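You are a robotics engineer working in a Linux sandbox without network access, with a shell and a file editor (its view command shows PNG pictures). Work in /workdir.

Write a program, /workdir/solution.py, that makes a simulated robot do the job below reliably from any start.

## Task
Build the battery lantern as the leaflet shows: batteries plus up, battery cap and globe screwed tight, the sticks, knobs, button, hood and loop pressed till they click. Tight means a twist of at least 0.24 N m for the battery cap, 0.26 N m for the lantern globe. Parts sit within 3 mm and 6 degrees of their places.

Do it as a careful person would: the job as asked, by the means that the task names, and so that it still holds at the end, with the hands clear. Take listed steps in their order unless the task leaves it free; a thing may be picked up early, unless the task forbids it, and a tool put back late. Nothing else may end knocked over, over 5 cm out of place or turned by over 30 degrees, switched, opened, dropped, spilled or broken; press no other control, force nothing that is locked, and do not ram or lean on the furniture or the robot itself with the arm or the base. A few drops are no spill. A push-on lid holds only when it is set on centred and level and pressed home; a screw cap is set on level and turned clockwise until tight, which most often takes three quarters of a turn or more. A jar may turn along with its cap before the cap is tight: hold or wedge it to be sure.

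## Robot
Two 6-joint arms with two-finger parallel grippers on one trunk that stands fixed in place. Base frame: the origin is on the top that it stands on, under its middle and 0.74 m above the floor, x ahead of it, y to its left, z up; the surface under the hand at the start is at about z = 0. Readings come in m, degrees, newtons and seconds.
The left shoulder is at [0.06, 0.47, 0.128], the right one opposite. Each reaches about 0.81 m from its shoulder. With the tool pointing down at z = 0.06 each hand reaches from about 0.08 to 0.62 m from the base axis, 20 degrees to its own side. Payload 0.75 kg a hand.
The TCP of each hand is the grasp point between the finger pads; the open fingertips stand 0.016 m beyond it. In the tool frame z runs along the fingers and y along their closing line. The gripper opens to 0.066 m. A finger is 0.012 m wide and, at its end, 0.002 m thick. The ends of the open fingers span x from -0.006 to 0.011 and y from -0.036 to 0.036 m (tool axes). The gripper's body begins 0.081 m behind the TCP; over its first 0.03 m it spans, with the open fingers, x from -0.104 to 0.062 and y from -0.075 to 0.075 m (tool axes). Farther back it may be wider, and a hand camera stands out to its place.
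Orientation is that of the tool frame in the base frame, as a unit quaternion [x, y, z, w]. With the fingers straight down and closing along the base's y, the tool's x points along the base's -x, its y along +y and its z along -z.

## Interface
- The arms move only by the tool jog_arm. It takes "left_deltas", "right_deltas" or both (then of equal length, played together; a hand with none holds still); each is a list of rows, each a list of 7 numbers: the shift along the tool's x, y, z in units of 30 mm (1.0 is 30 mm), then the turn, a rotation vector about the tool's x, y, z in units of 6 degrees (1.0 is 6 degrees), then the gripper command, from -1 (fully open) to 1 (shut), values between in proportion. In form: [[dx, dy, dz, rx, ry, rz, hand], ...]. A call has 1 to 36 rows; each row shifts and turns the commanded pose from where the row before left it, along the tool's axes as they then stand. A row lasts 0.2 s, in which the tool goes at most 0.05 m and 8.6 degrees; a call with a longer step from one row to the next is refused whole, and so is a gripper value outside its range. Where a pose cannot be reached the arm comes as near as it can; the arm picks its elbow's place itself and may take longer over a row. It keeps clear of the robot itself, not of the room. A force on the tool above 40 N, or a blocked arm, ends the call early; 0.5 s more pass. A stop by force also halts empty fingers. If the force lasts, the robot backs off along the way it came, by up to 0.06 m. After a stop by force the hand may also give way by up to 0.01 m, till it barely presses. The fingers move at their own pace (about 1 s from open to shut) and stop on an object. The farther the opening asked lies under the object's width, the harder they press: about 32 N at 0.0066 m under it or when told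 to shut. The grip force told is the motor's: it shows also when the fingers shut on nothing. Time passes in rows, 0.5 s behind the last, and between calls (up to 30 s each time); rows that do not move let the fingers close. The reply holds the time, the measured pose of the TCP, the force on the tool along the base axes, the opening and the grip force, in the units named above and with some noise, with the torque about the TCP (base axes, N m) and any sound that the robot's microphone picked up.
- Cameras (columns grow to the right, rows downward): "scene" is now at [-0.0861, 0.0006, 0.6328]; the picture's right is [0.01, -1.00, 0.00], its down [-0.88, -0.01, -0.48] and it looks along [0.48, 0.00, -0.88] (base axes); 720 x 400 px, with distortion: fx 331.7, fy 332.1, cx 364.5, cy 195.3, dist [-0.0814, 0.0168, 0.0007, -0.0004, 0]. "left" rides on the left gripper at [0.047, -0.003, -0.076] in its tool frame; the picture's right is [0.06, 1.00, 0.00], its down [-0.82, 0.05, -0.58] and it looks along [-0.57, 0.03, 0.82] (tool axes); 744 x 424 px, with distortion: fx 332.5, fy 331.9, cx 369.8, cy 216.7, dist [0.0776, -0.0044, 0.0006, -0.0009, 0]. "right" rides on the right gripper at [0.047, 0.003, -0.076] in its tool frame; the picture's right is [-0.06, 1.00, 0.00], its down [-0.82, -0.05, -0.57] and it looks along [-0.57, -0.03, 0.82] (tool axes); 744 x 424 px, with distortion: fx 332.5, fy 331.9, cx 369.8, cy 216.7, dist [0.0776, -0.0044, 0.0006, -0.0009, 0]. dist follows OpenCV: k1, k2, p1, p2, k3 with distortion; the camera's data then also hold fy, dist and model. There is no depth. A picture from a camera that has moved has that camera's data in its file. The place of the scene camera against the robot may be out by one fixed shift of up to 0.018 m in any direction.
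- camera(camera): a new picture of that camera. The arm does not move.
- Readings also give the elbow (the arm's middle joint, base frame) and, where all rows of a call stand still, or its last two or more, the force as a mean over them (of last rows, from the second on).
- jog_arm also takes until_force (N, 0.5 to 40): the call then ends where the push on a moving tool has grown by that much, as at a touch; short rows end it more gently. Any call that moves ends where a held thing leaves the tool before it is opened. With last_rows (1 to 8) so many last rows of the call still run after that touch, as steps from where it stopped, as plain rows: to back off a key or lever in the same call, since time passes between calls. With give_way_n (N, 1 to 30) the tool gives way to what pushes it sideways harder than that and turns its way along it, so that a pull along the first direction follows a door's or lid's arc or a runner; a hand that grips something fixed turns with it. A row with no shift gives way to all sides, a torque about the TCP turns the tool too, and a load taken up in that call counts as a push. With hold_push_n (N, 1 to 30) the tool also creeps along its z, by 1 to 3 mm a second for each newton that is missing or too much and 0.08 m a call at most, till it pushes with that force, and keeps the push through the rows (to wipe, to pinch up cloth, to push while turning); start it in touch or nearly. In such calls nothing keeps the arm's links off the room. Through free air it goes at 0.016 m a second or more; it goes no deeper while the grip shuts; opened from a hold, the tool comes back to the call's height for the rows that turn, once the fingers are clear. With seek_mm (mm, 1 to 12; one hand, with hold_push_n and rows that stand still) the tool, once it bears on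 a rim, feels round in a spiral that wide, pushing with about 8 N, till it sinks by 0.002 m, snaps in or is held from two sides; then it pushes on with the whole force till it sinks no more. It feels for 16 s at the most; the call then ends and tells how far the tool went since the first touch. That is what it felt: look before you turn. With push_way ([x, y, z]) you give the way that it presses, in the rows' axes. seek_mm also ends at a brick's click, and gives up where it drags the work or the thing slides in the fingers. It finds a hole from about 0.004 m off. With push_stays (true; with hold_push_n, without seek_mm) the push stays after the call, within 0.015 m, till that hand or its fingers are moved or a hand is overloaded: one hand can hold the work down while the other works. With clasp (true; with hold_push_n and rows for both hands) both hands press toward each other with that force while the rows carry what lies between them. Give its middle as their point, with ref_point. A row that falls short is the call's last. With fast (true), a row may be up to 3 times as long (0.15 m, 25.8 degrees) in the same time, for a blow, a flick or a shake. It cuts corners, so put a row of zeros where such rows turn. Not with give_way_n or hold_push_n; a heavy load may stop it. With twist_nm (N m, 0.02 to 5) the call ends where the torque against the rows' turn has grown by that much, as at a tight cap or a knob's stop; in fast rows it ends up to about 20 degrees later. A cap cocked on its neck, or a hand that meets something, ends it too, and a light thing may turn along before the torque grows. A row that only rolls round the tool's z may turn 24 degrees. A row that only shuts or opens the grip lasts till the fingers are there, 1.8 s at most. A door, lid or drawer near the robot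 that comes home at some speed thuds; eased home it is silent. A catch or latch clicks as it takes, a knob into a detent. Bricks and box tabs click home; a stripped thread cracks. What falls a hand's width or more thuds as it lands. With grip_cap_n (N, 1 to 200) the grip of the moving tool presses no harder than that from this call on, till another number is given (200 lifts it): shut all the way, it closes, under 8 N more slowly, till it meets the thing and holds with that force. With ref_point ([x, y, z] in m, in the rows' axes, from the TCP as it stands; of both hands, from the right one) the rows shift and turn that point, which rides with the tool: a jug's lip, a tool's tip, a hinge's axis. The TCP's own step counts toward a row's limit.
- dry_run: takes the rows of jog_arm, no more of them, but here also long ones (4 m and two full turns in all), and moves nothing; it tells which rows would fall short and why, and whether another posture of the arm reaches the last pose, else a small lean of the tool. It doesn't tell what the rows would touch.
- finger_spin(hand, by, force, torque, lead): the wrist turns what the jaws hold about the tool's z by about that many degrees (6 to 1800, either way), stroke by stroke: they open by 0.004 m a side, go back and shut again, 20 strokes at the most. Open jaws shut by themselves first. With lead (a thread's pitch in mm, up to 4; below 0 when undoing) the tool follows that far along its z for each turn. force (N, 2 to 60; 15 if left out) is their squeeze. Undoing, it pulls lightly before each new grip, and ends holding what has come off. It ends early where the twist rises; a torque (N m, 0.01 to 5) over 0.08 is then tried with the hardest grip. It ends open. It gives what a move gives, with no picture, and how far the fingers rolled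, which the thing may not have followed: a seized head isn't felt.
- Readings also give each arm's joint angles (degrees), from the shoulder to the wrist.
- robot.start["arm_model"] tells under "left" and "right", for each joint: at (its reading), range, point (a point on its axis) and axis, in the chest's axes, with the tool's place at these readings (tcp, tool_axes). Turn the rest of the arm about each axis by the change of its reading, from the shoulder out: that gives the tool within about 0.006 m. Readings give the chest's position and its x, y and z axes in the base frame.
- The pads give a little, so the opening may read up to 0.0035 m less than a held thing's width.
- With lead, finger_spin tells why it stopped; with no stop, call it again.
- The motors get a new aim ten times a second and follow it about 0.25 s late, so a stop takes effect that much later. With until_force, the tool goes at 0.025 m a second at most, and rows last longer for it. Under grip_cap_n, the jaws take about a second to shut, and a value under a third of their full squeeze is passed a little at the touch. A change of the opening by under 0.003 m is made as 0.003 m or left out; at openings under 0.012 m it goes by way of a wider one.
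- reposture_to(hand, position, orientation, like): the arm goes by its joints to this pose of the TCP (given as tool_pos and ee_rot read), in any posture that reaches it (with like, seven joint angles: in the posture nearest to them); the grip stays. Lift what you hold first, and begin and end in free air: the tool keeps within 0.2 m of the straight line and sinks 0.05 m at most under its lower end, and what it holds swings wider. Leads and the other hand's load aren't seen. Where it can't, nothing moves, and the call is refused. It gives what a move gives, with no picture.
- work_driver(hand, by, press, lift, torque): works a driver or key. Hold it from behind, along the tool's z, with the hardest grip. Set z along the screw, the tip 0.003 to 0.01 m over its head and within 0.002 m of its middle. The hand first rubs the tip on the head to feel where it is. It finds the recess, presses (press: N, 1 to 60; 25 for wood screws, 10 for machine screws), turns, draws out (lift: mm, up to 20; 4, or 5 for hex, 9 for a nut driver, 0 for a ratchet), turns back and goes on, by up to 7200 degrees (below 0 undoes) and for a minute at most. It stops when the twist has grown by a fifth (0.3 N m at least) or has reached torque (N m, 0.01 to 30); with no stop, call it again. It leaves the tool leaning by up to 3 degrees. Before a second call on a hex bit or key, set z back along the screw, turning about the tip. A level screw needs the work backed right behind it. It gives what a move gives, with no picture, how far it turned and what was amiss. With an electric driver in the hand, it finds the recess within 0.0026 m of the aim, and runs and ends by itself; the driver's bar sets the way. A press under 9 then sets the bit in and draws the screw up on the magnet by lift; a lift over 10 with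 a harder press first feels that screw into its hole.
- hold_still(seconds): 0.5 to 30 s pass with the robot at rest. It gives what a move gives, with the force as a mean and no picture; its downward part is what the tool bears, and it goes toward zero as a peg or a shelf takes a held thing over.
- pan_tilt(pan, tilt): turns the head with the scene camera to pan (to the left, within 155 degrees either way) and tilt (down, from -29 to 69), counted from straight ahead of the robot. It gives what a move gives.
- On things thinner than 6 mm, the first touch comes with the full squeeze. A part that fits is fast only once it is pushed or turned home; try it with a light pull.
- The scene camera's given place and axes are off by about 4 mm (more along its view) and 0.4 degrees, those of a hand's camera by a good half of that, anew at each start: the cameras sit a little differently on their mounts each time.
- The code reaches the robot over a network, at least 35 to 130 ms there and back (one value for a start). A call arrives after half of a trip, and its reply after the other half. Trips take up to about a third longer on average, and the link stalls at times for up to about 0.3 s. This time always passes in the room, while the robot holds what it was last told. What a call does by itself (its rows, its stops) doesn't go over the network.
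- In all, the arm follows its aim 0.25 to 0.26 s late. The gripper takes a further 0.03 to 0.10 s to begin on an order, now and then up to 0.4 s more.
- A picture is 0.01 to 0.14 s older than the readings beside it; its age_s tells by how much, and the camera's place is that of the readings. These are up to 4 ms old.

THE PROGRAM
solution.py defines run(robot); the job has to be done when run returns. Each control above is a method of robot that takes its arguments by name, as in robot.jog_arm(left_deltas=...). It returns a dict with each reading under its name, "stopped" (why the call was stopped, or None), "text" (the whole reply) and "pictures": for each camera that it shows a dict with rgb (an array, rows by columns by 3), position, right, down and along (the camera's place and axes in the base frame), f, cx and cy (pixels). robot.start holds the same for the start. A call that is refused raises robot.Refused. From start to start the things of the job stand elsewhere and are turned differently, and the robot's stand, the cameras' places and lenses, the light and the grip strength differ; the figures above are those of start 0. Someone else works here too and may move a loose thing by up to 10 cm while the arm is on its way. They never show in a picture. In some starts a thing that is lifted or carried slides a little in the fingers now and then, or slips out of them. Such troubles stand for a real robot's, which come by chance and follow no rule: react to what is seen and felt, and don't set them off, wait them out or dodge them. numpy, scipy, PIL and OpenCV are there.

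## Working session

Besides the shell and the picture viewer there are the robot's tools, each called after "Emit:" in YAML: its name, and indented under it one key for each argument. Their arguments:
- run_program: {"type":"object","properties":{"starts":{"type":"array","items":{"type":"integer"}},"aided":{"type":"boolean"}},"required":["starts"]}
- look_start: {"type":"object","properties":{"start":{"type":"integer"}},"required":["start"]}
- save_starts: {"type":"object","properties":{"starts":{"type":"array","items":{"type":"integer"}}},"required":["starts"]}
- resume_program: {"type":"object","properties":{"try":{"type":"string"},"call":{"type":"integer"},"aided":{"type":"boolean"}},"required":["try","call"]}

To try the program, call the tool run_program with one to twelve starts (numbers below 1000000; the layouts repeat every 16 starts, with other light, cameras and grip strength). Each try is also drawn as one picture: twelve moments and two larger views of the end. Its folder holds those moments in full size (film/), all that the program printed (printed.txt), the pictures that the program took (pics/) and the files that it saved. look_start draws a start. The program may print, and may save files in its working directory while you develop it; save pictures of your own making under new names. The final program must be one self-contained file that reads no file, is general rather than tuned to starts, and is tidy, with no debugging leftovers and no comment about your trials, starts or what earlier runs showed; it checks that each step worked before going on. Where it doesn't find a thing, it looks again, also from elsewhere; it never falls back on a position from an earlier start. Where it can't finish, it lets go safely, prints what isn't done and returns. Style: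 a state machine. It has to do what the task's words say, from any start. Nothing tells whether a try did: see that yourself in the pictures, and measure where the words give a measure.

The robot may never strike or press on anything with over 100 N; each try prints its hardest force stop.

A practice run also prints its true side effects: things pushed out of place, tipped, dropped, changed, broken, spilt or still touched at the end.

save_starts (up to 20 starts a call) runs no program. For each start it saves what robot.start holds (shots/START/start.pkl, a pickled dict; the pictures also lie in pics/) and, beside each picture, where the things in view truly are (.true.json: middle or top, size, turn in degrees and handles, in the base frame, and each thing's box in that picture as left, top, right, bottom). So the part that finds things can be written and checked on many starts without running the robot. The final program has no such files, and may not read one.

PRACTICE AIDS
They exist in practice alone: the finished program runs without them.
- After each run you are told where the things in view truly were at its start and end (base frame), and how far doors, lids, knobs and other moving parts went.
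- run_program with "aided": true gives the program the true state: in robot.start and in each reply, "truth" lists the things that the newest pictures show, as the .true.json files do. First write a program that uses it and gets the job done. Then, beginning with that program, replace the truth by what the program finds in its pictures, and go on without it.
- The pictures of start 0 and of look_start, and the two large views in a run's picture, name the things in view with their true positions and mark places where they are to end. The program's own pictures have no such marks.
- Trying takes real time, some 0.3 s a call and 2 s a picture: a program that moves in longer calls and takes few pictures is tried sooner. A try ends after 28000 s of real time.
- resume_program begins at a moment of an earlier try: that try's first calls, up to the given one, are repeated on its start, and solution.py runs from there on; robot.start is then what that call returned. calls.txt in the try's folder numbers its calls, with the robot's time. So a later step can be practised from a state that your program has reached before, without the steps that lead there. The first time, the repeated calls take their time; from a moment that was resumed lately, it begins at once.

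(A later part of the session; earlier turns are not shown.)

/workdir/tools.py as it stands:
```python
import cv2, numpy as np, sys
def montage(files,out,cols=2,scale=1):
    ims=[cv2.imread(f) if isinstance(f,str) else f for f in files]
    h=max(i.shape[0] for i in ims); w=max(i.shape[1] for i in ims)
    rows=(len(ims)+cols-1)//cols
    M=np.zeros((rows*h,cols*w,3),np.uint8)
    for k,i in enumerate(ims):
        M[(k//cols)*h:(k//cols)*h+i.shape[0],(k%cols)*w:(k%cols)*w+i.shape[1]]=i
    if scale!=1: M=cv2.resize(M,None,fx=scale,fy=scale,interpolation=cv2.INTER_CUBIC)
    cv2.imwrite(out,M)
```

View /workdir/tmp/a.png

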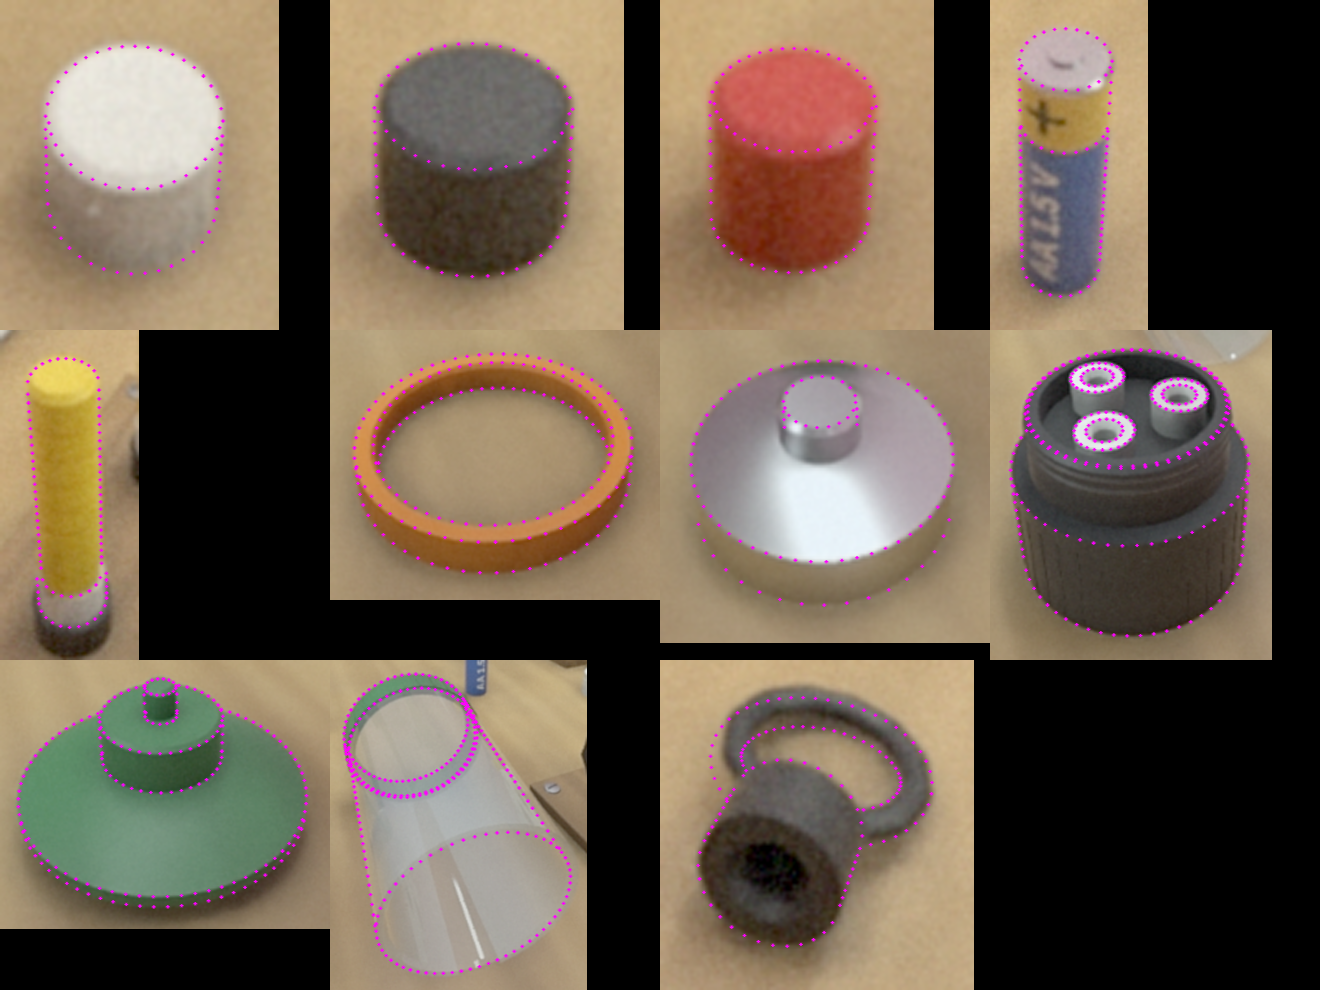

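```bash
cd /workdir; ls; cat src/a_geo.py
```

```text
dev_vis.py
kin.py
lib.py
m_foot.py
m_parts.py
pics
runs
shots
solution.py
src
start0
t1.py
t2.py
t3.py
t4.py
t5.py
t6.py
t7.py
tmp
tools.py
vis.py
xlib.py
"""Builds the battery lantern with two arms, as a state machine.

Each arm first calibrates itself on its own fingers and on the lantern's foot. The head camera finds the parts, the hand
cameras fit edge models to them, and every part is then taken, aligned, pushed or screwed home, and checked.
Shapes are written in millimetres; everything else is in metres and radians unless a name says otherwise.
"""
import itertools

import cv2
import numpy as np
from scipy.ndimage import gaussian_filter1d
from scipy.optimize import least_squares
from scipy.spatial import ConvexHull
from scipy.spatial.transform import Rotation

MM = 0.001
DEG = np.pi / 180
UP = np.array([0.0, 0.0, 1.0])


# ---------------------------------------------------------------- poses

def turn(vector):
    return cv2.Rodrigues(np.array(vector, float))[0]


def turn_of(matrix):
    return Rotation.from_matrix(matrix).as_rotvec()


def pose(rotation=None, position=(0, 0, 0)):
    result = np.eye(4)
    if rotation is not None:
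        result[:3, :3] = rotation
    result[:3, 3] = position
    return result


def inverse(frame):
    return pose(frame[:3, :3].T, -frame[:3, :3].T @ frame[:3, 3])


def apply(frame, points):
    return np.asarray(points) @ frame[:3, :3].T + frame[:3, 3]


def shifted(frame, shift):
    return pose(frame[:3, :3], frame[:3, 3] + shift)


def nudged(frame, change):
    """The frame shifted by change[:3] and turned about its own origin by change[3:], in the parent's axes."""
    return pose(turn(change[3:6]) @ frame[:3, :3], frame[:3, 3] + change[:3])


def change_between(frame, origin):
    return np.r_[frame[:3, 3] - origin[:3, 3], turn_of(frame[:3, :3] @ origin[:3, :3].T)]


def unit(vectors):
    return vectors / np.maximum(np.linalg.norm(vectors, axis=-1, keepdims=True), 1e-12)


def swing(source, target):
    """The shortest rotation that takes one direction to another."""
    axis = np.cross(source, target)
    return turn(unit(axis) * np.arctan2(np.linalg.norm(axis), np.dot(source, target)))


def angle_between(first, second):
    return np.arctan2(np.linalg.norm(np.cross(first, second)), np.dot(first, second))


def wrapped(angle, period=2 * np.pi):
    return (angle + period / 2) % period - period / 2


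def heading(vector):
    return np.arctan2(vector[1], vector[0])


def spread(shift_mm, turn_deg):
    """The covariance of a pose from its standard deviations."""
    return np.diag(np.r_[np.ones(3) * shift_mm * MM, np.ones(3) * turn_deg * DEG] ** 2)


# ---------------------------------------------------------------- pictures and edge models

class View:
    """A picture with its camera; screens are solids that may hide things in it."""

    def __init__(self, picture):
        left, _, right = np.linalg.svd(np.array([picture["right"], picture["down"], picture["along"]]).T)
        self.frame = pose(left @ right, picture["position"])
        self.focal = np.array([picture["f"], picture.get("fy", picture["f"])])
        self.centre = np.array([picture["cx"], picture["cy"]])
        self.distortion = np.array(picture.get("dist", np.zeros(5)), float)
        self.image = np.asarray(picture["rgb"], np.float32)
        self.height, self.width = self.image.shape[:2]
        self.screens = []

    @property
    def eye(self):
        return self.frame[:3, 3]

    def project(self, points):
        local = (points - self.eye) @ self.frame[:3, :3]
        depth = np.maximum(local[..., 2], 1e-3)
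        x, y = np.clip(local[..., 0] / depth, -2, 2), np.clip(local[..., 1] / depth, -2, 2)
        k1, k2, p1, p2, k3 = self.distortion
        square = x * x + y * y
        gain = 1 + square * (k1 + square * (k2 + square * k3))
        return np.stack([x * gain + 2 * p1 * x * y + p2 * (square + 2 * x * x),
                         y * gain + p1 * (square + 2 * y * y) + 2 * p2 * x * y], -1) * self.focal + self.centre

    def rays(self, pixels):
        matrix = np.array([[self.focal[0], 0, self.centre[0]], [0, self.focal[1], self.centre[1]], [0, 0, 1]])
        flat = cv2.undistortPointsIter(np.array(pixels, float).reshape(-1, 1, 2), matrix, self.distortion,
                                       None, None, (3, 30, 1e-9)).reshape(-1, 2)
        return unit(np.c_[flat, np.ones(len(flat))] @ self.frame[:3, :3].T)

    def on_level(self, pixels, height):
        rays = self.rays(pixels)
        return self.eye + rays * ((height - self.eye[2]) / np.minimum(rays[:, 2], -1e-3))[:, None]

    def inside(self, pixels, margin=3):
        return ((pixels > margin) & (pixels < np.array([self.width, self.height]) - 1 - margin)).all(-1)

    def colours(self, pixels, blend=cv2.INTER_LINEAR):
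        grid = np.atleast_3d(pixels).reshape(len(pixels), -1, 2).astype(np.float32)
        found = cv2.remap(self.image, grid[..., 0], grid[..., 1], blend, borderMode=cv2.BORDER_REPLICATE)
        return found.reshape(pixels.shape[:-1] + (3,))


# The colour step expected across an edge, from outside to inside; ANY takes a step of any colour.
ANY = (0, 0, 0)
GREEN = (-0.7, 1.4, -0.7)
DARK = (-0.6, -0.6, -0.6)
LIGHT = (0.6, 0.6, 0.6)
PALE = (-0.2, 0, 1.2)
RED = (0.5, -1.2, 0)
YELLOW = (0.5, 0.6, -1.0)
BLUE = (-0.9, -0.3, 0.6)
ORANGE = (0.8, -0.4, -0.9)
STEEL = (1.2, -0.6, 0.6)


class Shape:
    """Edges to look for and solids that hide them.

    An edge is a row of circles swept along a curve: its silhouette counts while the surface normal lies within
    `half` degrees of the middle normal, and otherwise it may show as a crease. Inside is to the left of the curve.
    """

    def __init__(self, tint=ANY):
        self.rows = np.zeros((0, 18))
        self.solids = []
        self.tint = tint

    def paint(self, tint):
        self.tint = tint
        return self

    def sweep(self, centres, tangents, normals, radius, half, crease, step=None):
        count = len(centres)
        fixed = [radius * MM, np.cos(half * DEG), crease, *self.tint, *(self.tint if step is None else step)]
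        rows = np.c_[centres * MM, np.broadcast_to(tangents, (count, 3)), np.broadcast_to(normals, (count, 3)),
                     np.tile(fixed, (count, 1))]
        self.rows = np.vstack([self.rows, rows])
        return self

    def rim(self, radius, height, count, at=(0, 0), fillet=0, facing=45, half=45, crease=1, arc=(0, 360), step=None):
        angles = (arc[0] + (np.arange(count) + 0.5) * (arc[1] - arc[0]) / count) * DEG
        outward = np.c_[np.cos(angles), np.sin(angles), 0 * angles]
        normals = outward * np.cos(facing * DEG) + UP * np.sin(facing * DEG)
        inset = fillet / np.cos(half * DEG) if half < 90 else 0
        return self.sweep(outward * radius + [*at, height] - inset * normals, np.cross(UP, outward), normals,
                          fillet, half, crease, step)

    def edge(self, start, end, count, normal=(0, 0, 1), fillet=0, half=45, crease=1, step=None):
        start, end, normal = np.array(start, float), np.array(end, float), unit(np.array(normal, float))
        centres = start + ((np.arange(count) + 0.5) / count)[:, None] * (end - start)
        return self.sweep(centres - fillet / np.cos(half * DEG) * normal, unit(end - start), normal,
                          fillet, half, crease, step)

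    def wall(self, radius, low, high, count, at=(0, 0), normal=(1, 0, 0), half=180):
        centres = np.c_[np.tile(at, (count, 1)), low + (np.arange(count) + 0.5) / count * (high - low)]
        return self.sweep(centres, UP, unit(np.array(normal, float)), radius, half, 0)

    def tube(self, inner, outer, low, high, at=(0, 0), skin=0.4):
        sizes = [inner + skin if inner else 0, outer - skin, low + skin, high - skin, *at]
        self.solids.append((np.eye(4), "tube", np.array(sizes) * MM))
        return self

    def hull(self, corners, skin=0.4):
        planes = np.unique(ConvexHull(np.array(corners, float) * MM).equations.round(6), axis=0)
        planes[:, 3] += skin * MM
        self.solids.append((np.eye(4), "hull", planes))
        return self

    def join(self, other, frame=np.eye(4), edges=True):
        if edges:
            rows, back = other.rows, frame[:3, :3].T
            moved = np.c_[apply(frame, rows[:, :3]), rows[:, 3:6] @ back, rows[:, 6:9] @ back, rows[:, 9:]]
            self.rows = np.vstack([self.rows, moved])
        self.solids += other.placed(frame)
        return self

    def placed(self, frame):
        return [(frame @ local, kind, sizes) for local, kind, sizes in self.solids]

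    def outline(self, eye):
        """Points, directions, weights and colour steps of all edges as they show from a place."""
        rows = self.rows
        centres, tangents, normals, radii = rows[:, :3], rows[:, 3:6], rows[:, 6:9], rows[:, 9:10]
        sight = eye - centres
        sight = sight - tangents * (sight * tangents).sum(1, keepdims=True)
        sine = np.clip(radii / np.linalg.norm(sight, axis=1, keepdims=True), 0, 1)
        sight = unit(sight)
        aside = np.cross(tangents, sight) * np.sqrt(1 - sine ** 2)
        sides = [sine * sight + aside, sine * sight - aside]
        shows = [((side * normals).sum(1) >= rows[:, 10]) & (sine[:, 0] < 1) for side in sides]
        crease = rows[:, 11] * (~shows[0] & ~shows[1] & ((sight * normals).sum(1) > 0))
        return (np.vstack([centres + radii * way for way in (*sides, normals)]),
                np.vstack([tangents, -tangents, tangents]), np.r_[shows[0], shows[1], crease],
                np.vstack([rows[:, 12:15], rows[:, 12:15], rows[:, 15:18]]))


def hidden(points, eye, solids):
    """Which points lie in or behind one of the solids, seen from the eye."""
    result = np.zeros(len(points), bool)
    for frame, kind, sizes in solids:
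        back = inverse(frame)
        start = apply(back, points)
        way = apply(back, eye) - start
        way[abs(way) < 1e-9] = 1e-9
        if kind == "hull":
            rate = way @ sizes[:, :3].T
            rate[abs(rate) < 1e-12] = 1e-12
            reach = -(start @ sizes[:, :3].T + sizes[:, 3]) / rate
            result |= np.where(rate < 0, reach, 0).max(1, initial=0) < np.where(rate > 0, reach, 1).min(1, initial=1)
        else:
            ends = (sizes[2:4, None] - start[:, 2]) / way[:, 2]
            first, last = np.maximum(ends.min(0), 0), np.minimum(ends.max(0), 1)
            flat, flat_way = start[:, :2] - sizes[4:], way[:, :2]
            nearest = np.clip(-(flat * flat_way).sum(1) / (flat_way ** 2).sum(1), first, last)
            radii = [np.linalg.norm(flat + along[:, None] * flat_way, axis=1) for along in (nearest, first, last)]
            result |= (first < last) & (radii[0] < sizes[1]) & (np.maximum(radii[1], radii[2]) > sizes[0])
    return result


class Outline:
    """The visible edge points of a shape in a view, with the inward normals in the picture."""

    def __init__(self, shape, view, frame):
        eye = apply(inverse(frame), view.eye)
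        points, ways, weights, steps = shape.outline(eye)
        index = np.flatnonzero(weights > 0)
        world = apply(frame, points[index])
        pixels = view.project(world)
        along = view.project(world + 1e-4 * ways[index] @ frame[:3, :3].T) - pixels
        keep = (np.linalg.norm(along, axis=1) > 1e-3) & view.inside(pixels)
        keep &= ~hidden(points[index], eye, shape.solids) & ~hidden(world, view.eye, view.screens)
        self.view, self.index = view, index[keep]
        self.points, self.weights, self.steps = points[self.index], weights[self.index], steps[self.index]
        self.pixels, self.along = pixels[keep], unit(along[keep])
        self.normals = np.c_[self.along[:, 1], -self.along[:, 0]]

    def match(self, scale):
        """For each point the offset in pixels to the likeliest edge along its normal, and that edge's strength."""
        reach = int(2 * scale + 3)
        offsets = np.arange(-reach, reach + 0.01, 0.5)
        line = self.pixels[:, None] + self.normals[:, None] * offsets[None, :, None]
        profile = sum(self.view.colours(line + side * self.along[:, None], cv2.INTER_CUBIC) for side in (-1, 0, 1)) / 3
        slope = 2 * gaussian_filter1d(profile, 1.2, axis=1, order=1)[:, 4:-4]
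        response = np.where(self.steps.any(1)[:, None], np.maximum((slope * self.steps[:, None]).sum(-1), 0),
                            np.linalg.norm(slope, axis=-1))
        before, middle, after = response[:, :-2], response[:, 1:-1], response[:, 2:]
        peak = (middle >= before) & (middle > after)
        place = offsets[5:-5] + peak * 0.25 * (before - after) / np.minimum(before - 2 * middle + after, -1e-6)
        score = peak * np.sqrt(np.maximum(middle - 2, 0)) * np.exp(-0.5 * (place / scale) ** 2)
        best = np.arange(len(score)), score.argmax(1)
        return place[best], (score[best] > 0) * np.clip((middle[best] - 2) / 5, 0, 1)

    def best_shift(self, reach):
        """The shift in pixels at which the outline as a whole meets the most edges."""
        smooth = cv2.GaussianBlur(self.view.image, (0, 0), 1.2)
        slopes = np.dstack([cv2.Sobel(smooth, cv2.CV_32F, 1, 0), cv2.Sobel(smooth, cv2.CV_32F, 0, 1)]) / 8
        slopes = np.pad(slopes, ((reach, reach), (reach, reach), (0, 0)))
        size = 2 * reach + 1
        votes = np.zeros((size, size))
        for (u, v), (a, b), step in zip(self.pixels.round().astype(int), self.normals, self.steps):
            patch = slopes[v:v + size, u:u + size]
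            across, along = a * patch[..., :3] + b * patch[..., 3:], b * patch[..., :3] - a * patch[..., 3:]
            if step.any():
                votes += np.clip(across @ step - 0.7 * abs(along @ step), 0, 6)
            else:
                votes += np.clip(np.linalg.norm(across, axis=-1) - 0.7 * np.linalg.norm(along, axis=-1), 0, 6)
        row, column = np.unravel_index(votes.argmax(), votes.shape)
        return np.array([column - reach, row - reach], float)

    def slopes(self, frame):
        """How far each point moves along its normal for a small change of the frame."""
        here = self.view.project(apply(frame, self.points))
        moved = [self.view.project(apply(nudged(frame, change * 1e-5), self.points)) for change in np.eye(6)]
        return ((np.array(moved) - here) * self.normals).sum(-1).T / 1e-5


class Fit:
    """The pose of a shape in one or more views, near a guess of the given covariance."""

    def __init__(self, shape, views, guess, covariance, search=0, start=None, scales=(4, 3, 2, 1.5, 1, 1)):
        views = views if isinstance(views, list) else [views]
        self.frame = (guess if start is None else start).copy()
        self.quality, self.count, self.information = 0.0, 0, np.zeros((6, 6))
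        prior = np.linalg.inv(covariance)
        if search:
            self.search(Outline(shape, views[-1], self.frame), search, covariance)
        for scale in scales:
            outlines = [outline for outline in (Outline(shape, view, self.frame) for view in views) if len(outline.index)]
            if not outlines:
                break
            offsets, strengths = (np.concatenate(values) for values in zip(*(line.match(scale) for line in outlines)))
            slopes = np.vstack([line.slopes(self.frame) for line in outlines])
            weights = np.concatenate([line.weights for line in outlines])
            known, change = change_between(self.frame, guess), np.zeros(6)
            for _ in range(3):
                misses = offsets - slopes @ change
                trust = weights * strengths / (1 + (2 * misses / scale) ** 2) / scale ** 2
                self.information = slopes.T @ (slopes * trust[:, None])
                change = np.linalg.solve(self.information + prior, slopes.T @ (trust * offsets) - prior @ known)
            self.frame = nudged(self.frame, change)
            self.quality = float((weights * strengths * (abs(misses) < 1)).sum() / weights.sum())
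            self.count = len(weights)
        self.covariance = np.linalg.inv(self.information + prior)

    def search(self, outline, reach, covariance):
        if len(outline.index):
            shift, slopes = outline.best_shift(reach), outline.slopes(self.frame)
            normal = slopes.T @ slopes + np.linalg.inv(covariance)
            self.frame = nudged(self.frame, np.linalg.solve(normal, slopes.T @ (outline.normals @ shift)))
```

```bash
cd /workdir; cat src/c_arm.py; cat lib.py; cat dev_vis.py; cat m_parts.py
```

```text
# ---------------------------------------------------------------- the arms

def about(axis, angles):
    """Rotations about the y (1) or z (2) axis by an array of angles."""
    first, second = (2, 0) if axis == 1 else (0, 1)
    result = np.zeros(np.shape(angles) + (3, 3))
    result[..., axis, axis] = 1
    result[..., first, first] = result[..., second, second] = np.cos(angles)
    result[..., second, first], result[..., first, second] = np.sin(angles), -np.sin(angles)
    return result


class Chain:
    """The kinematics of one arm. Joints: waist, shoulder, elbow, forearm roll, wrist pitch, wrist roll."""

    def __init__(self, start, side):
        model = start["arm_model"][side]
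        points = np.array(model["point"]) + start["chest position"]
        self.shoulder, elbow, wrist = points[1], points[3], points[5]
        tool = np.array(model["tcp"]) + start["chest position"]
        self.upper, self.fore, self.hand = (np.linalg.norm(b - a) for a, b in
                                            ((self.shoulder, elbow), (elbow, wrist), (wrist, tool)))
        outward = np.cross(model["axis"][1], UP)
        self.crook = np.arctan2((elbow - self.shoulder) @ outward, elbow[2] - self.shoulder[2]) - model["at"][1] * DEG
        self.limits = np.array(model["range"])[[0, 1, 3, 4, 5, 6]] * DEG

    def links(self, joints):
        """Elbow, wrist and the tool's frame for an array of joint angles."""
        q = np.moveaxis(np.asarray(joints), -1, 0)
        waist = about(2, q[0])
        elbow = self.shoulder + self.upper * (waist @ about(1, q[1] + self.crook))[..., 2]
        forearm = waist @ about(1, q[1] + q[2])
        wrist = elbow + self.fore * forearm[..., 2]
        tool = np.zeros(q.shape[1:] + (4, 4))
        tool[..., :3, :3] = forearm @ about(2, q[3]) @ about(1, q[4]) @ about(2, q[5])
        tool[..., :3, 3], tool[..., 3, 3] = wrist + self.hand * tool[..., :3, 2], 1
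        return elbow, wrist, tool

    def forward(self, joints):
        return self.links(joints)[2]

    def backward(self, tools):
        """Joint angles for an array of tool frames; nan where the arm is too short."""
        reach = tools[..., :3, 3] - self.hand * tools[..., :3, 2] - self.shoulder
        distance = np.linalg.norm(reach, axis=-1)
        with np.errstate(invalid="ignore"):
            bend = np.arccos((distance ** 2 - self.upper ** 2 - self.fore ** 2) / (2 * self.upper * self.fore))
        waist = np.arctan2(reach[..., 1], reach[..., 0])
        lean = np.arccos(reach[..., 2] / distance) - np.arctan2(self.fore * np.sin(bend), self.upper + self.fore * np.cos(bend))
        rest = np.swapaxes(about(2, waist) @ about(1, lean + bend), -1, -2) @ tools[..., :3, :3]
        return np.stack([waist, lean - self.crook, bend + self.crook, np.arctan2(rest[..., 1, 2], rest[..., 0, 2]),
                         np.arccos(np.clip(rest[..., 2, 2], -1, 1)), np.arctan2(rest[..., 2, 1], -rest[..., 2, 0])], -1)

    def jacobian(self, joints):
        here = self.forward(joints)
        return np.array([change_between(self.forward(joints + step * 1e-6), here) for step in np.eye(6)]).T / 1e-6

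    def weight(self, joints):
        """The lever of the arm's own weight about each joint, in metres."""
        joints = np.asarray(joints)
        loads = []
        for step in np.eye(6) * 1e-5:
            drops = []
            for sign in (-1, 1):
                elbow, wrist, tool = self.links(joints + sign * step)
                drops.append(0.5 * elbow[..., 2] + 0.5 * wrist[..., 2] + 0.5 * tool[..., 2, 3])
            loads.append((drops[0] - drops[1]) / 2e-5)
        return np.stack(loads, -1)

import glob,pickle,json,sys
for _f in sorted(glob.glob('/workdir/src/*.py')): exec(compile(open(_f).read(),_f,'exec'))
exec(open('/workdir/dev_vis.py').read())
from tools import montage
np.set_printoptions(suppress=True,precision=3,linewidth=170)
def toolT(s,h): return pose(Rotation.from_quat(s[h+'_ee_rot']).as_matrix(),s[h+'_tool_pos'])
def overlay(shape,view,T,sc=3,box=None,flip=True,more=(),pad=12,gamma=0.6):
    uv=Outline(shape,view,T).pixels
    if box is None:
        q=np.vstack([uv]+[Outline(a,view,b).pixels for a,b in more])
        if not len(q): q=np.array([[20,20],[700,400]])
        box=[max(0,int(q[:,0].min())-pad),max(0,int(q[:,1].min())-pad),int(q[:,0].max())+pad,int(q[:,1].max())+pad]
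    im=(255*(view.image[box[1]:box[3],box[0]:box[2],::-1]/255.)**gamma).astype(np.uint8)
    if sc>20: sc=sc/max(im.shape[:2])
    im=cv2.resize(im,None,fx=sc,fy=sc,interpolation=cv2.INTER_CUBIC)
    for q,c in [(uv,(255,0,255))]+[(Outline(a,view,b).pixels,(255,255,0)) for a,b in more]:
        for p in (q-box[:2]+0.5)*sc-0.5: cv2.circle(im,(int(p[0]*16),int(p[1]*16)),18,c,-1,cv2.LINE_AA,4)
    return np.ascontiguousarray(im[::-1,::-1]) if flip else im
def calib(build,G,free,groups,poses,cov,scales=(3,2,2,1.5,1,1,1),gsd=2.0,T0s=None,quiet=False):
    """joint fit of geometry (mm) and poses; groups = list of view lists that share a pose"""
    G=dict(G); G0=dict(G); poses=list(poses); T0s=T0s or list(poses); L=np.linalg.inv(cov); m=len(free)
    groups=[g if isinstance(g,list) else [g] for g in groups]
    for sg in scales:
        sh=build(G); alt=[build({**G,k:G[k]+0.01}) for k in free]; A=np.eye(m)/gsd**2; b=-np.array([G[k]-G0[k] for k in free])/gsd**2; keep=[]; res=[]
        for g,T,T0 in zip(groups,poses,T0s):
            Jp=[];Jg=[];W=[];O=[]
            for v in g:
                o=Outline(sh,v,T)
                if not len(o.index): continue
                off,w=o.match(sg); eye=apply(inverse(T),v.eye); Jp.append(o.slopes(T))
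                Jg.append(np.array([((v.project(apply(T,a.outline(eye)[0][o.index]))-o.pixels)*o.normals).sum(1)/0.01 for a in alt]).T)
                W.append(o.weights*w/(1+(off/(0.5*sg))**2)); O.append(off); res.append((o.weights*w*(abs(off)<1)).sum()/o.weights.sum())
            Jp,Jg,ww,off=np.vstack(Jp),np.vstack(Jg),np.concatenate(W),np.concatenate(O)
            Hp=np.linalg.inv(Jp.T@(Jp*ww[:,None])+L); Hpg=Jp.T@(Jg*ww[:,None]); bp=Jp.T@(ww*off)-L@change_between(T,T0)
            A+=Jg.T@(Jg*ww[:,None])-Hpg.T@Hp@Hpg; b+=Jg.T@(ww*off)-Hpg.T@Hp@bp; keep.append((Hp,Hpg,bp))
        dg=np.linalg.solve(A,b)
        for k,d in zip(free,dg): G[k]+=d
        poses=[nudged(T,Hp@(bp-Hpg@dg)) for T,(Hp,Hpg,bp) in zip(poses,keep)]
    sdv=np.sqrt(np.diag(np.linalg.inv(A)))
    if not quiet: print(', '.join(f'{k}={G[k]:.2f}({s:.2f})' for k,s in zip(free,sdv)),'q',np.round(res,2) if len(res)<12 else np.round(np.percentile(res,[0,25,50,100]),2))
    return G,poses
def show(x): return np.round(np.asarray(x)*[1e3,1e3,1e3,57.296,57.296,57.296],2)
from lib import *
def fingers(w):
    s=Shape(DARK)
    for k in(-1,1):
        at=lambda x,y,z:(x,k*(w/2+y),z)
        for a,b,n in (((14.27,15.8,-16),(7.82,2.08,15.91),40),((6,-.04,15.91),(-2,-.06,15.91),14),((-2,-.06,15.91),(-18.68,4.6,-30),40)):
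            a,b=(at(*a),at(*b))[::k]; s.edge(a,b,n,(1,0,-1),half=0)
    return s
def finger_solids(w):
    s=Shape()
    for k in(-1,1):
        s.hull([(x,k*(w/2+y),z) for x,y,z in[(-2,0,16),(7.8,0,16),(-2,2,16),(7.8,2.1,16),(-18.7,4.6,-30),(24.3,4.6,-30),(17.1,21.8,-30),(-11.5,21.8,-30)]],-0.7)
        s.hull([(x,k*(w/2+y),z) for x in(-26,31) for y in(4.6,27) for z in(-38,-60)]+[(x,k*(w/2+y),-30) for x in(-18.7,24.3) for y in(4.6,22)],-0.7)
    return s
GF=dict(hx=56,hy=44,cr=11.7,zp=19.3,nx=16.15,rn=25.,ri=23,zn=54,rb=29.1,zb=42,px=-40.2,py=28.3,rp=2.67,zpin=28.5,sx=69.1,sy=59.1,rs=3.24,zs=6.37,tr=15,to=9.75,ti=8.55,zt=53.4,fil=1.,ox=0,oy=0)
def foot(g,screws=True):
    s=Shape(GREEN);hx,hy,cr,zp,f=g['hx'],g['hy'],g['cr'],g['zp'],g['fil']
    for k in(-1,1):
        s.edge([k*hx,-k*(hy-cr),zp],[k*hx,k*(hy-cr),zp],24,(k,0,1),f,crease=0).edge([k*(hx-cr),k*hy,zp],[-k*(hx-cr),k*hy,zp],30,(0,k,1),f,crease=0)
    for k,(a,b) in enumerate([(1,1),(-1,1),(-1,-1),(1,-1)]):
        at=(a*(hx-cr),b*(hy-cr)); s.rim(cr,zp,6,at,f,crease=0,arc=(90*k,90*k+90)).wall(cr,7,zp-f,3,at,(a,b,0),45).rim(cr,6,6,at,facing=-45,arc=(90*k,90*k+90))
    N=(g['nx'],0)
    s.rim(g['ri'],g['zn'],60,N,facing=135,step=DARK).wall(g['rb'],zp,g['zb'],8,N)
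    s.tube(g['ri'],g['rn'],0,g['zn'],N).tube(g['ri'],g['rb'],0,g['zb'],N).hull([[a*(hx-u),b*(hy-v),z] for a in(-1,1) for b in(-1,1) for z in(6,zp-.5) for u,v in((.5,7),(7,.5))])
    for k in(-1,0,1):
        at=(g['px'],k*g['py']); s.paint(STEEL).rim(g['rp'],g['zpin'],12,at,.4).tube(0,g['rp'],0,g['zpin'],at)
        at=(g['nx']+g['tr']*np.cos(k*2.0944),g['tr']*np.sin(k*2.0944)); s.paint(LIGHT).rim(g['to'],g['zt'],20,at).rim(g['ti'],g['zt'],20,at,facing=135,step=DARK).tube(g['ti'],g['to'],0,g['zt'],at)
    if screws:
        for a in(-1,1):
            for b in(-1,1): s.paint(PALE).rim(g['rs'],g['zs'],20,(a*g['sx']+g['ox'],b*g['sy']+g['oy']))
    return s
def knob(tint):
    return lambda g:Shape(tint).rim(g['r'],g['h'],40,fillet=g['f'],crease=.3,step=LIGHT).rim(g['r'],0,40,facing=-45,fillet=.3).wall(g['r'],1,g['h']-1.5,8).tube(0,g['r'],0,g['h']-.4)
def battery(g):
    r=g['r']
    return (Shape(BLUE).rim(r,0,24,facing=-45,fillet=.5).wall(r,1,g['zb']-1,20).rim(r,g['zb'],24,facing=0,half=0,step=YELLOW)
       .paint(ANY).wall(r,g['zb']+1,g['h']-1,5).paint((-.5,-.4,1.2)).rim(r,g['h'],24,fillet=.6,crease=.5).tube(0,r,0,g['h']))
def stick(g):
    return (Shape(YELLOW).rim(g['r'],g['h'],24,fillet=g['f'],crease=0).wall(g['r'],g['zc']+1,g['h']-2,24).rim(g['r'],g['zc'],20,facing=0,half=0).tube(0,g['r'],g['zc'],g['h']-.6)
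       .paint(PALE).wall(g['rc'],g['z0'],g['zc'],4).rim(g['rc'],g['z0'],24,facing=-45).tube(0,g['rc'],g['z0'],g['zc']))
def ring(g):
    return (Shape(ORANGE).rim(g['ro'],g['h'],60,fillet=.5,crease=.3,step=LIGHT).rim(g['ro'],0,60,facing=-45,fillet=.5).wall(g['ro'],1,g['h']-1,3)
      .rim(g['ri'],g['h'],60,facing=135,fillet=.5,crease=.3,step=DARK).rim(g['ri'],0,60,facing=-135,fillet=.5).tube(g['ri'],g['ro'],0,g['h']))
def reflector(g):
    return (Shape((-.5,-.2,1.2)).rim(g['r'],g['z1'],60,facing=35,half=35).paint(ANY).rim(g['rk'],g['h'],20,fillet=.6).wall(g['rk'],g['z2'],g['h']-1,3).rim(g['r'],0,40,facing=-45)
      .tube(0,g['r'],0,g['z1']).tube(0,g['rk'],0,g['h']-.3))
def cap(g):
    s=Shape(DARK).rim(g['r'],0,60,facing=-45,fillet=.5).wall(g['r'],1,g['z1']-1,10).rim(g['r'],g['z1'],60,fillet=.5,crease=.3,step=LIGHT).rim(g['rn'],g['zn'],60,fillet=.5,crease=.3,step=LIGHT).rim(g['ri'],g['zn'],60,facing=135,crease=.5,step=DARK)
    s.tube(0,g['r'],0,g['z1']).tube(g['ri'],g['rn'],0,g['zn']).tube(0,g['rn'],0,g['zn']-9)
    for k in range(3):
        a=g['a']*DEG*3+k*120*DEG; at=(g['sr']*np.cos(a),g['sr']*np.sin(a))
        s.paint(LIGHT).rim(g['so'],g['h'],24,at).rim(g['si'],g['h'],16,at,facing=135,step=DARK).tube(0,g['so'],0,g['h'],at)
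    return s
def hood(g):
    return (Shape(GREEN).rim(g['r'],g['z1'],80,facing=35,half=35,crease=.2,step=LIGHT).rim(g['r'],g['z0'],80,facing=-45).rim(g['rb'],g['zb'],40,fillet=.6,step=LIGHT).rim(g['rb'],g['z2'],40,facing=35,half=0,step=DARK).paint(DARK).wall(g['rb'],g['z2'],g['zb']-1,4)
      .wall(g['rp'],g['zb'],g['h']-1,3).rim(g['rp'],g['zb'],14,half=0).paint(ANY).rim(g['rp'],g['h'],16,fillet=.6,step=LIGHT).tube(0,g['r'],g['z0'],g['z1']).tube(0,g['rb'],0,g['zb']).tube(0,g['rp'],0,g['h']))
def globe(g):
    return (Shape(GREEN).rim(g['r'],0,60,facing=-45,crease=0).wall(g['r'],1,g['zc']-1,5).rim(g['r'],g['zc'],60,crease=.0).rim(g['ri'],0,60,facing=-135,crease=0).rim(g['rg'],g['zc'],60,half=0,step=(.7,-1.4,.7)).tube(g['ri'],g['r'],0,g['zc'])
      .paint(PALE).wall(g['rg'],g['zc']+2,g['h']-1,24).rim(g['rg'],g['h'],60))
def loop(g):
    s=Shape(DARK).rim(g['r'],0,30,facing=-45,fillet=.4,crease=0).wall(g['r'],1,g['h']-1,8).rim(g['r'],g['h'],30,fillet=.6,crease=0).tube(0,g['r'],0,g['h'])
    t=Shape(DARK).rim(g['R'],0,48,fillet=g['t'],half=180,crease=0).tube(g['R']-g['t'],g['R']+g['t'],-g['t']*.6,g['t']*.6)
    return s.join(t,pose(turn([np.pi/2,0,0]),[0,0,g['zr']*MM]))
P=dict(white=(knob(PALE),dict(r=9.5,h=15,f=1.2),'r h'),black=(knob(DARK),dict(r=9.5,h=15,f=1.2),'r h'),red=(knob(RED),dict(r=7.5,h=15,f=1.2),'r h'),
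 bat=(battery,dict(r=7.1,h=49,zb=37),'r zb h'),rack=(stick,dict(r=5.5,h=66,f=1.5,zc=15,rc=6.5,z0=8),'r zc rc z0'),ring=(ring,dict(ro=28.8,ri=24.5,h=8),'ro ri h'),
 refl=(reflector,dict(r=22,z1=9,rk=6,h=20,z2=14),'r z1 rk h'),cap=(cap,dict(r=29,z1=28,rn=24,zn=44,ri=22,a=0,sr=13,so=6.3,si=3.5,h=45),'r z1 rn zn ri a sr so si h'),
 hood=(hood,dict(r=36,z1=10,z0=8,rb=14,zb=29,z2=18,rp=3.5,h=37),'r z1 z0 rb zb z2 rp h'),globe=(globe,dict(r=28.3,ri=25.5,zc=13,rg=26,h=88),'r ri zc rg h'),loop=(loop,dict(r=9,h=13,R=13.5,t=1.8,zr=26),'r h R t zr'))
```

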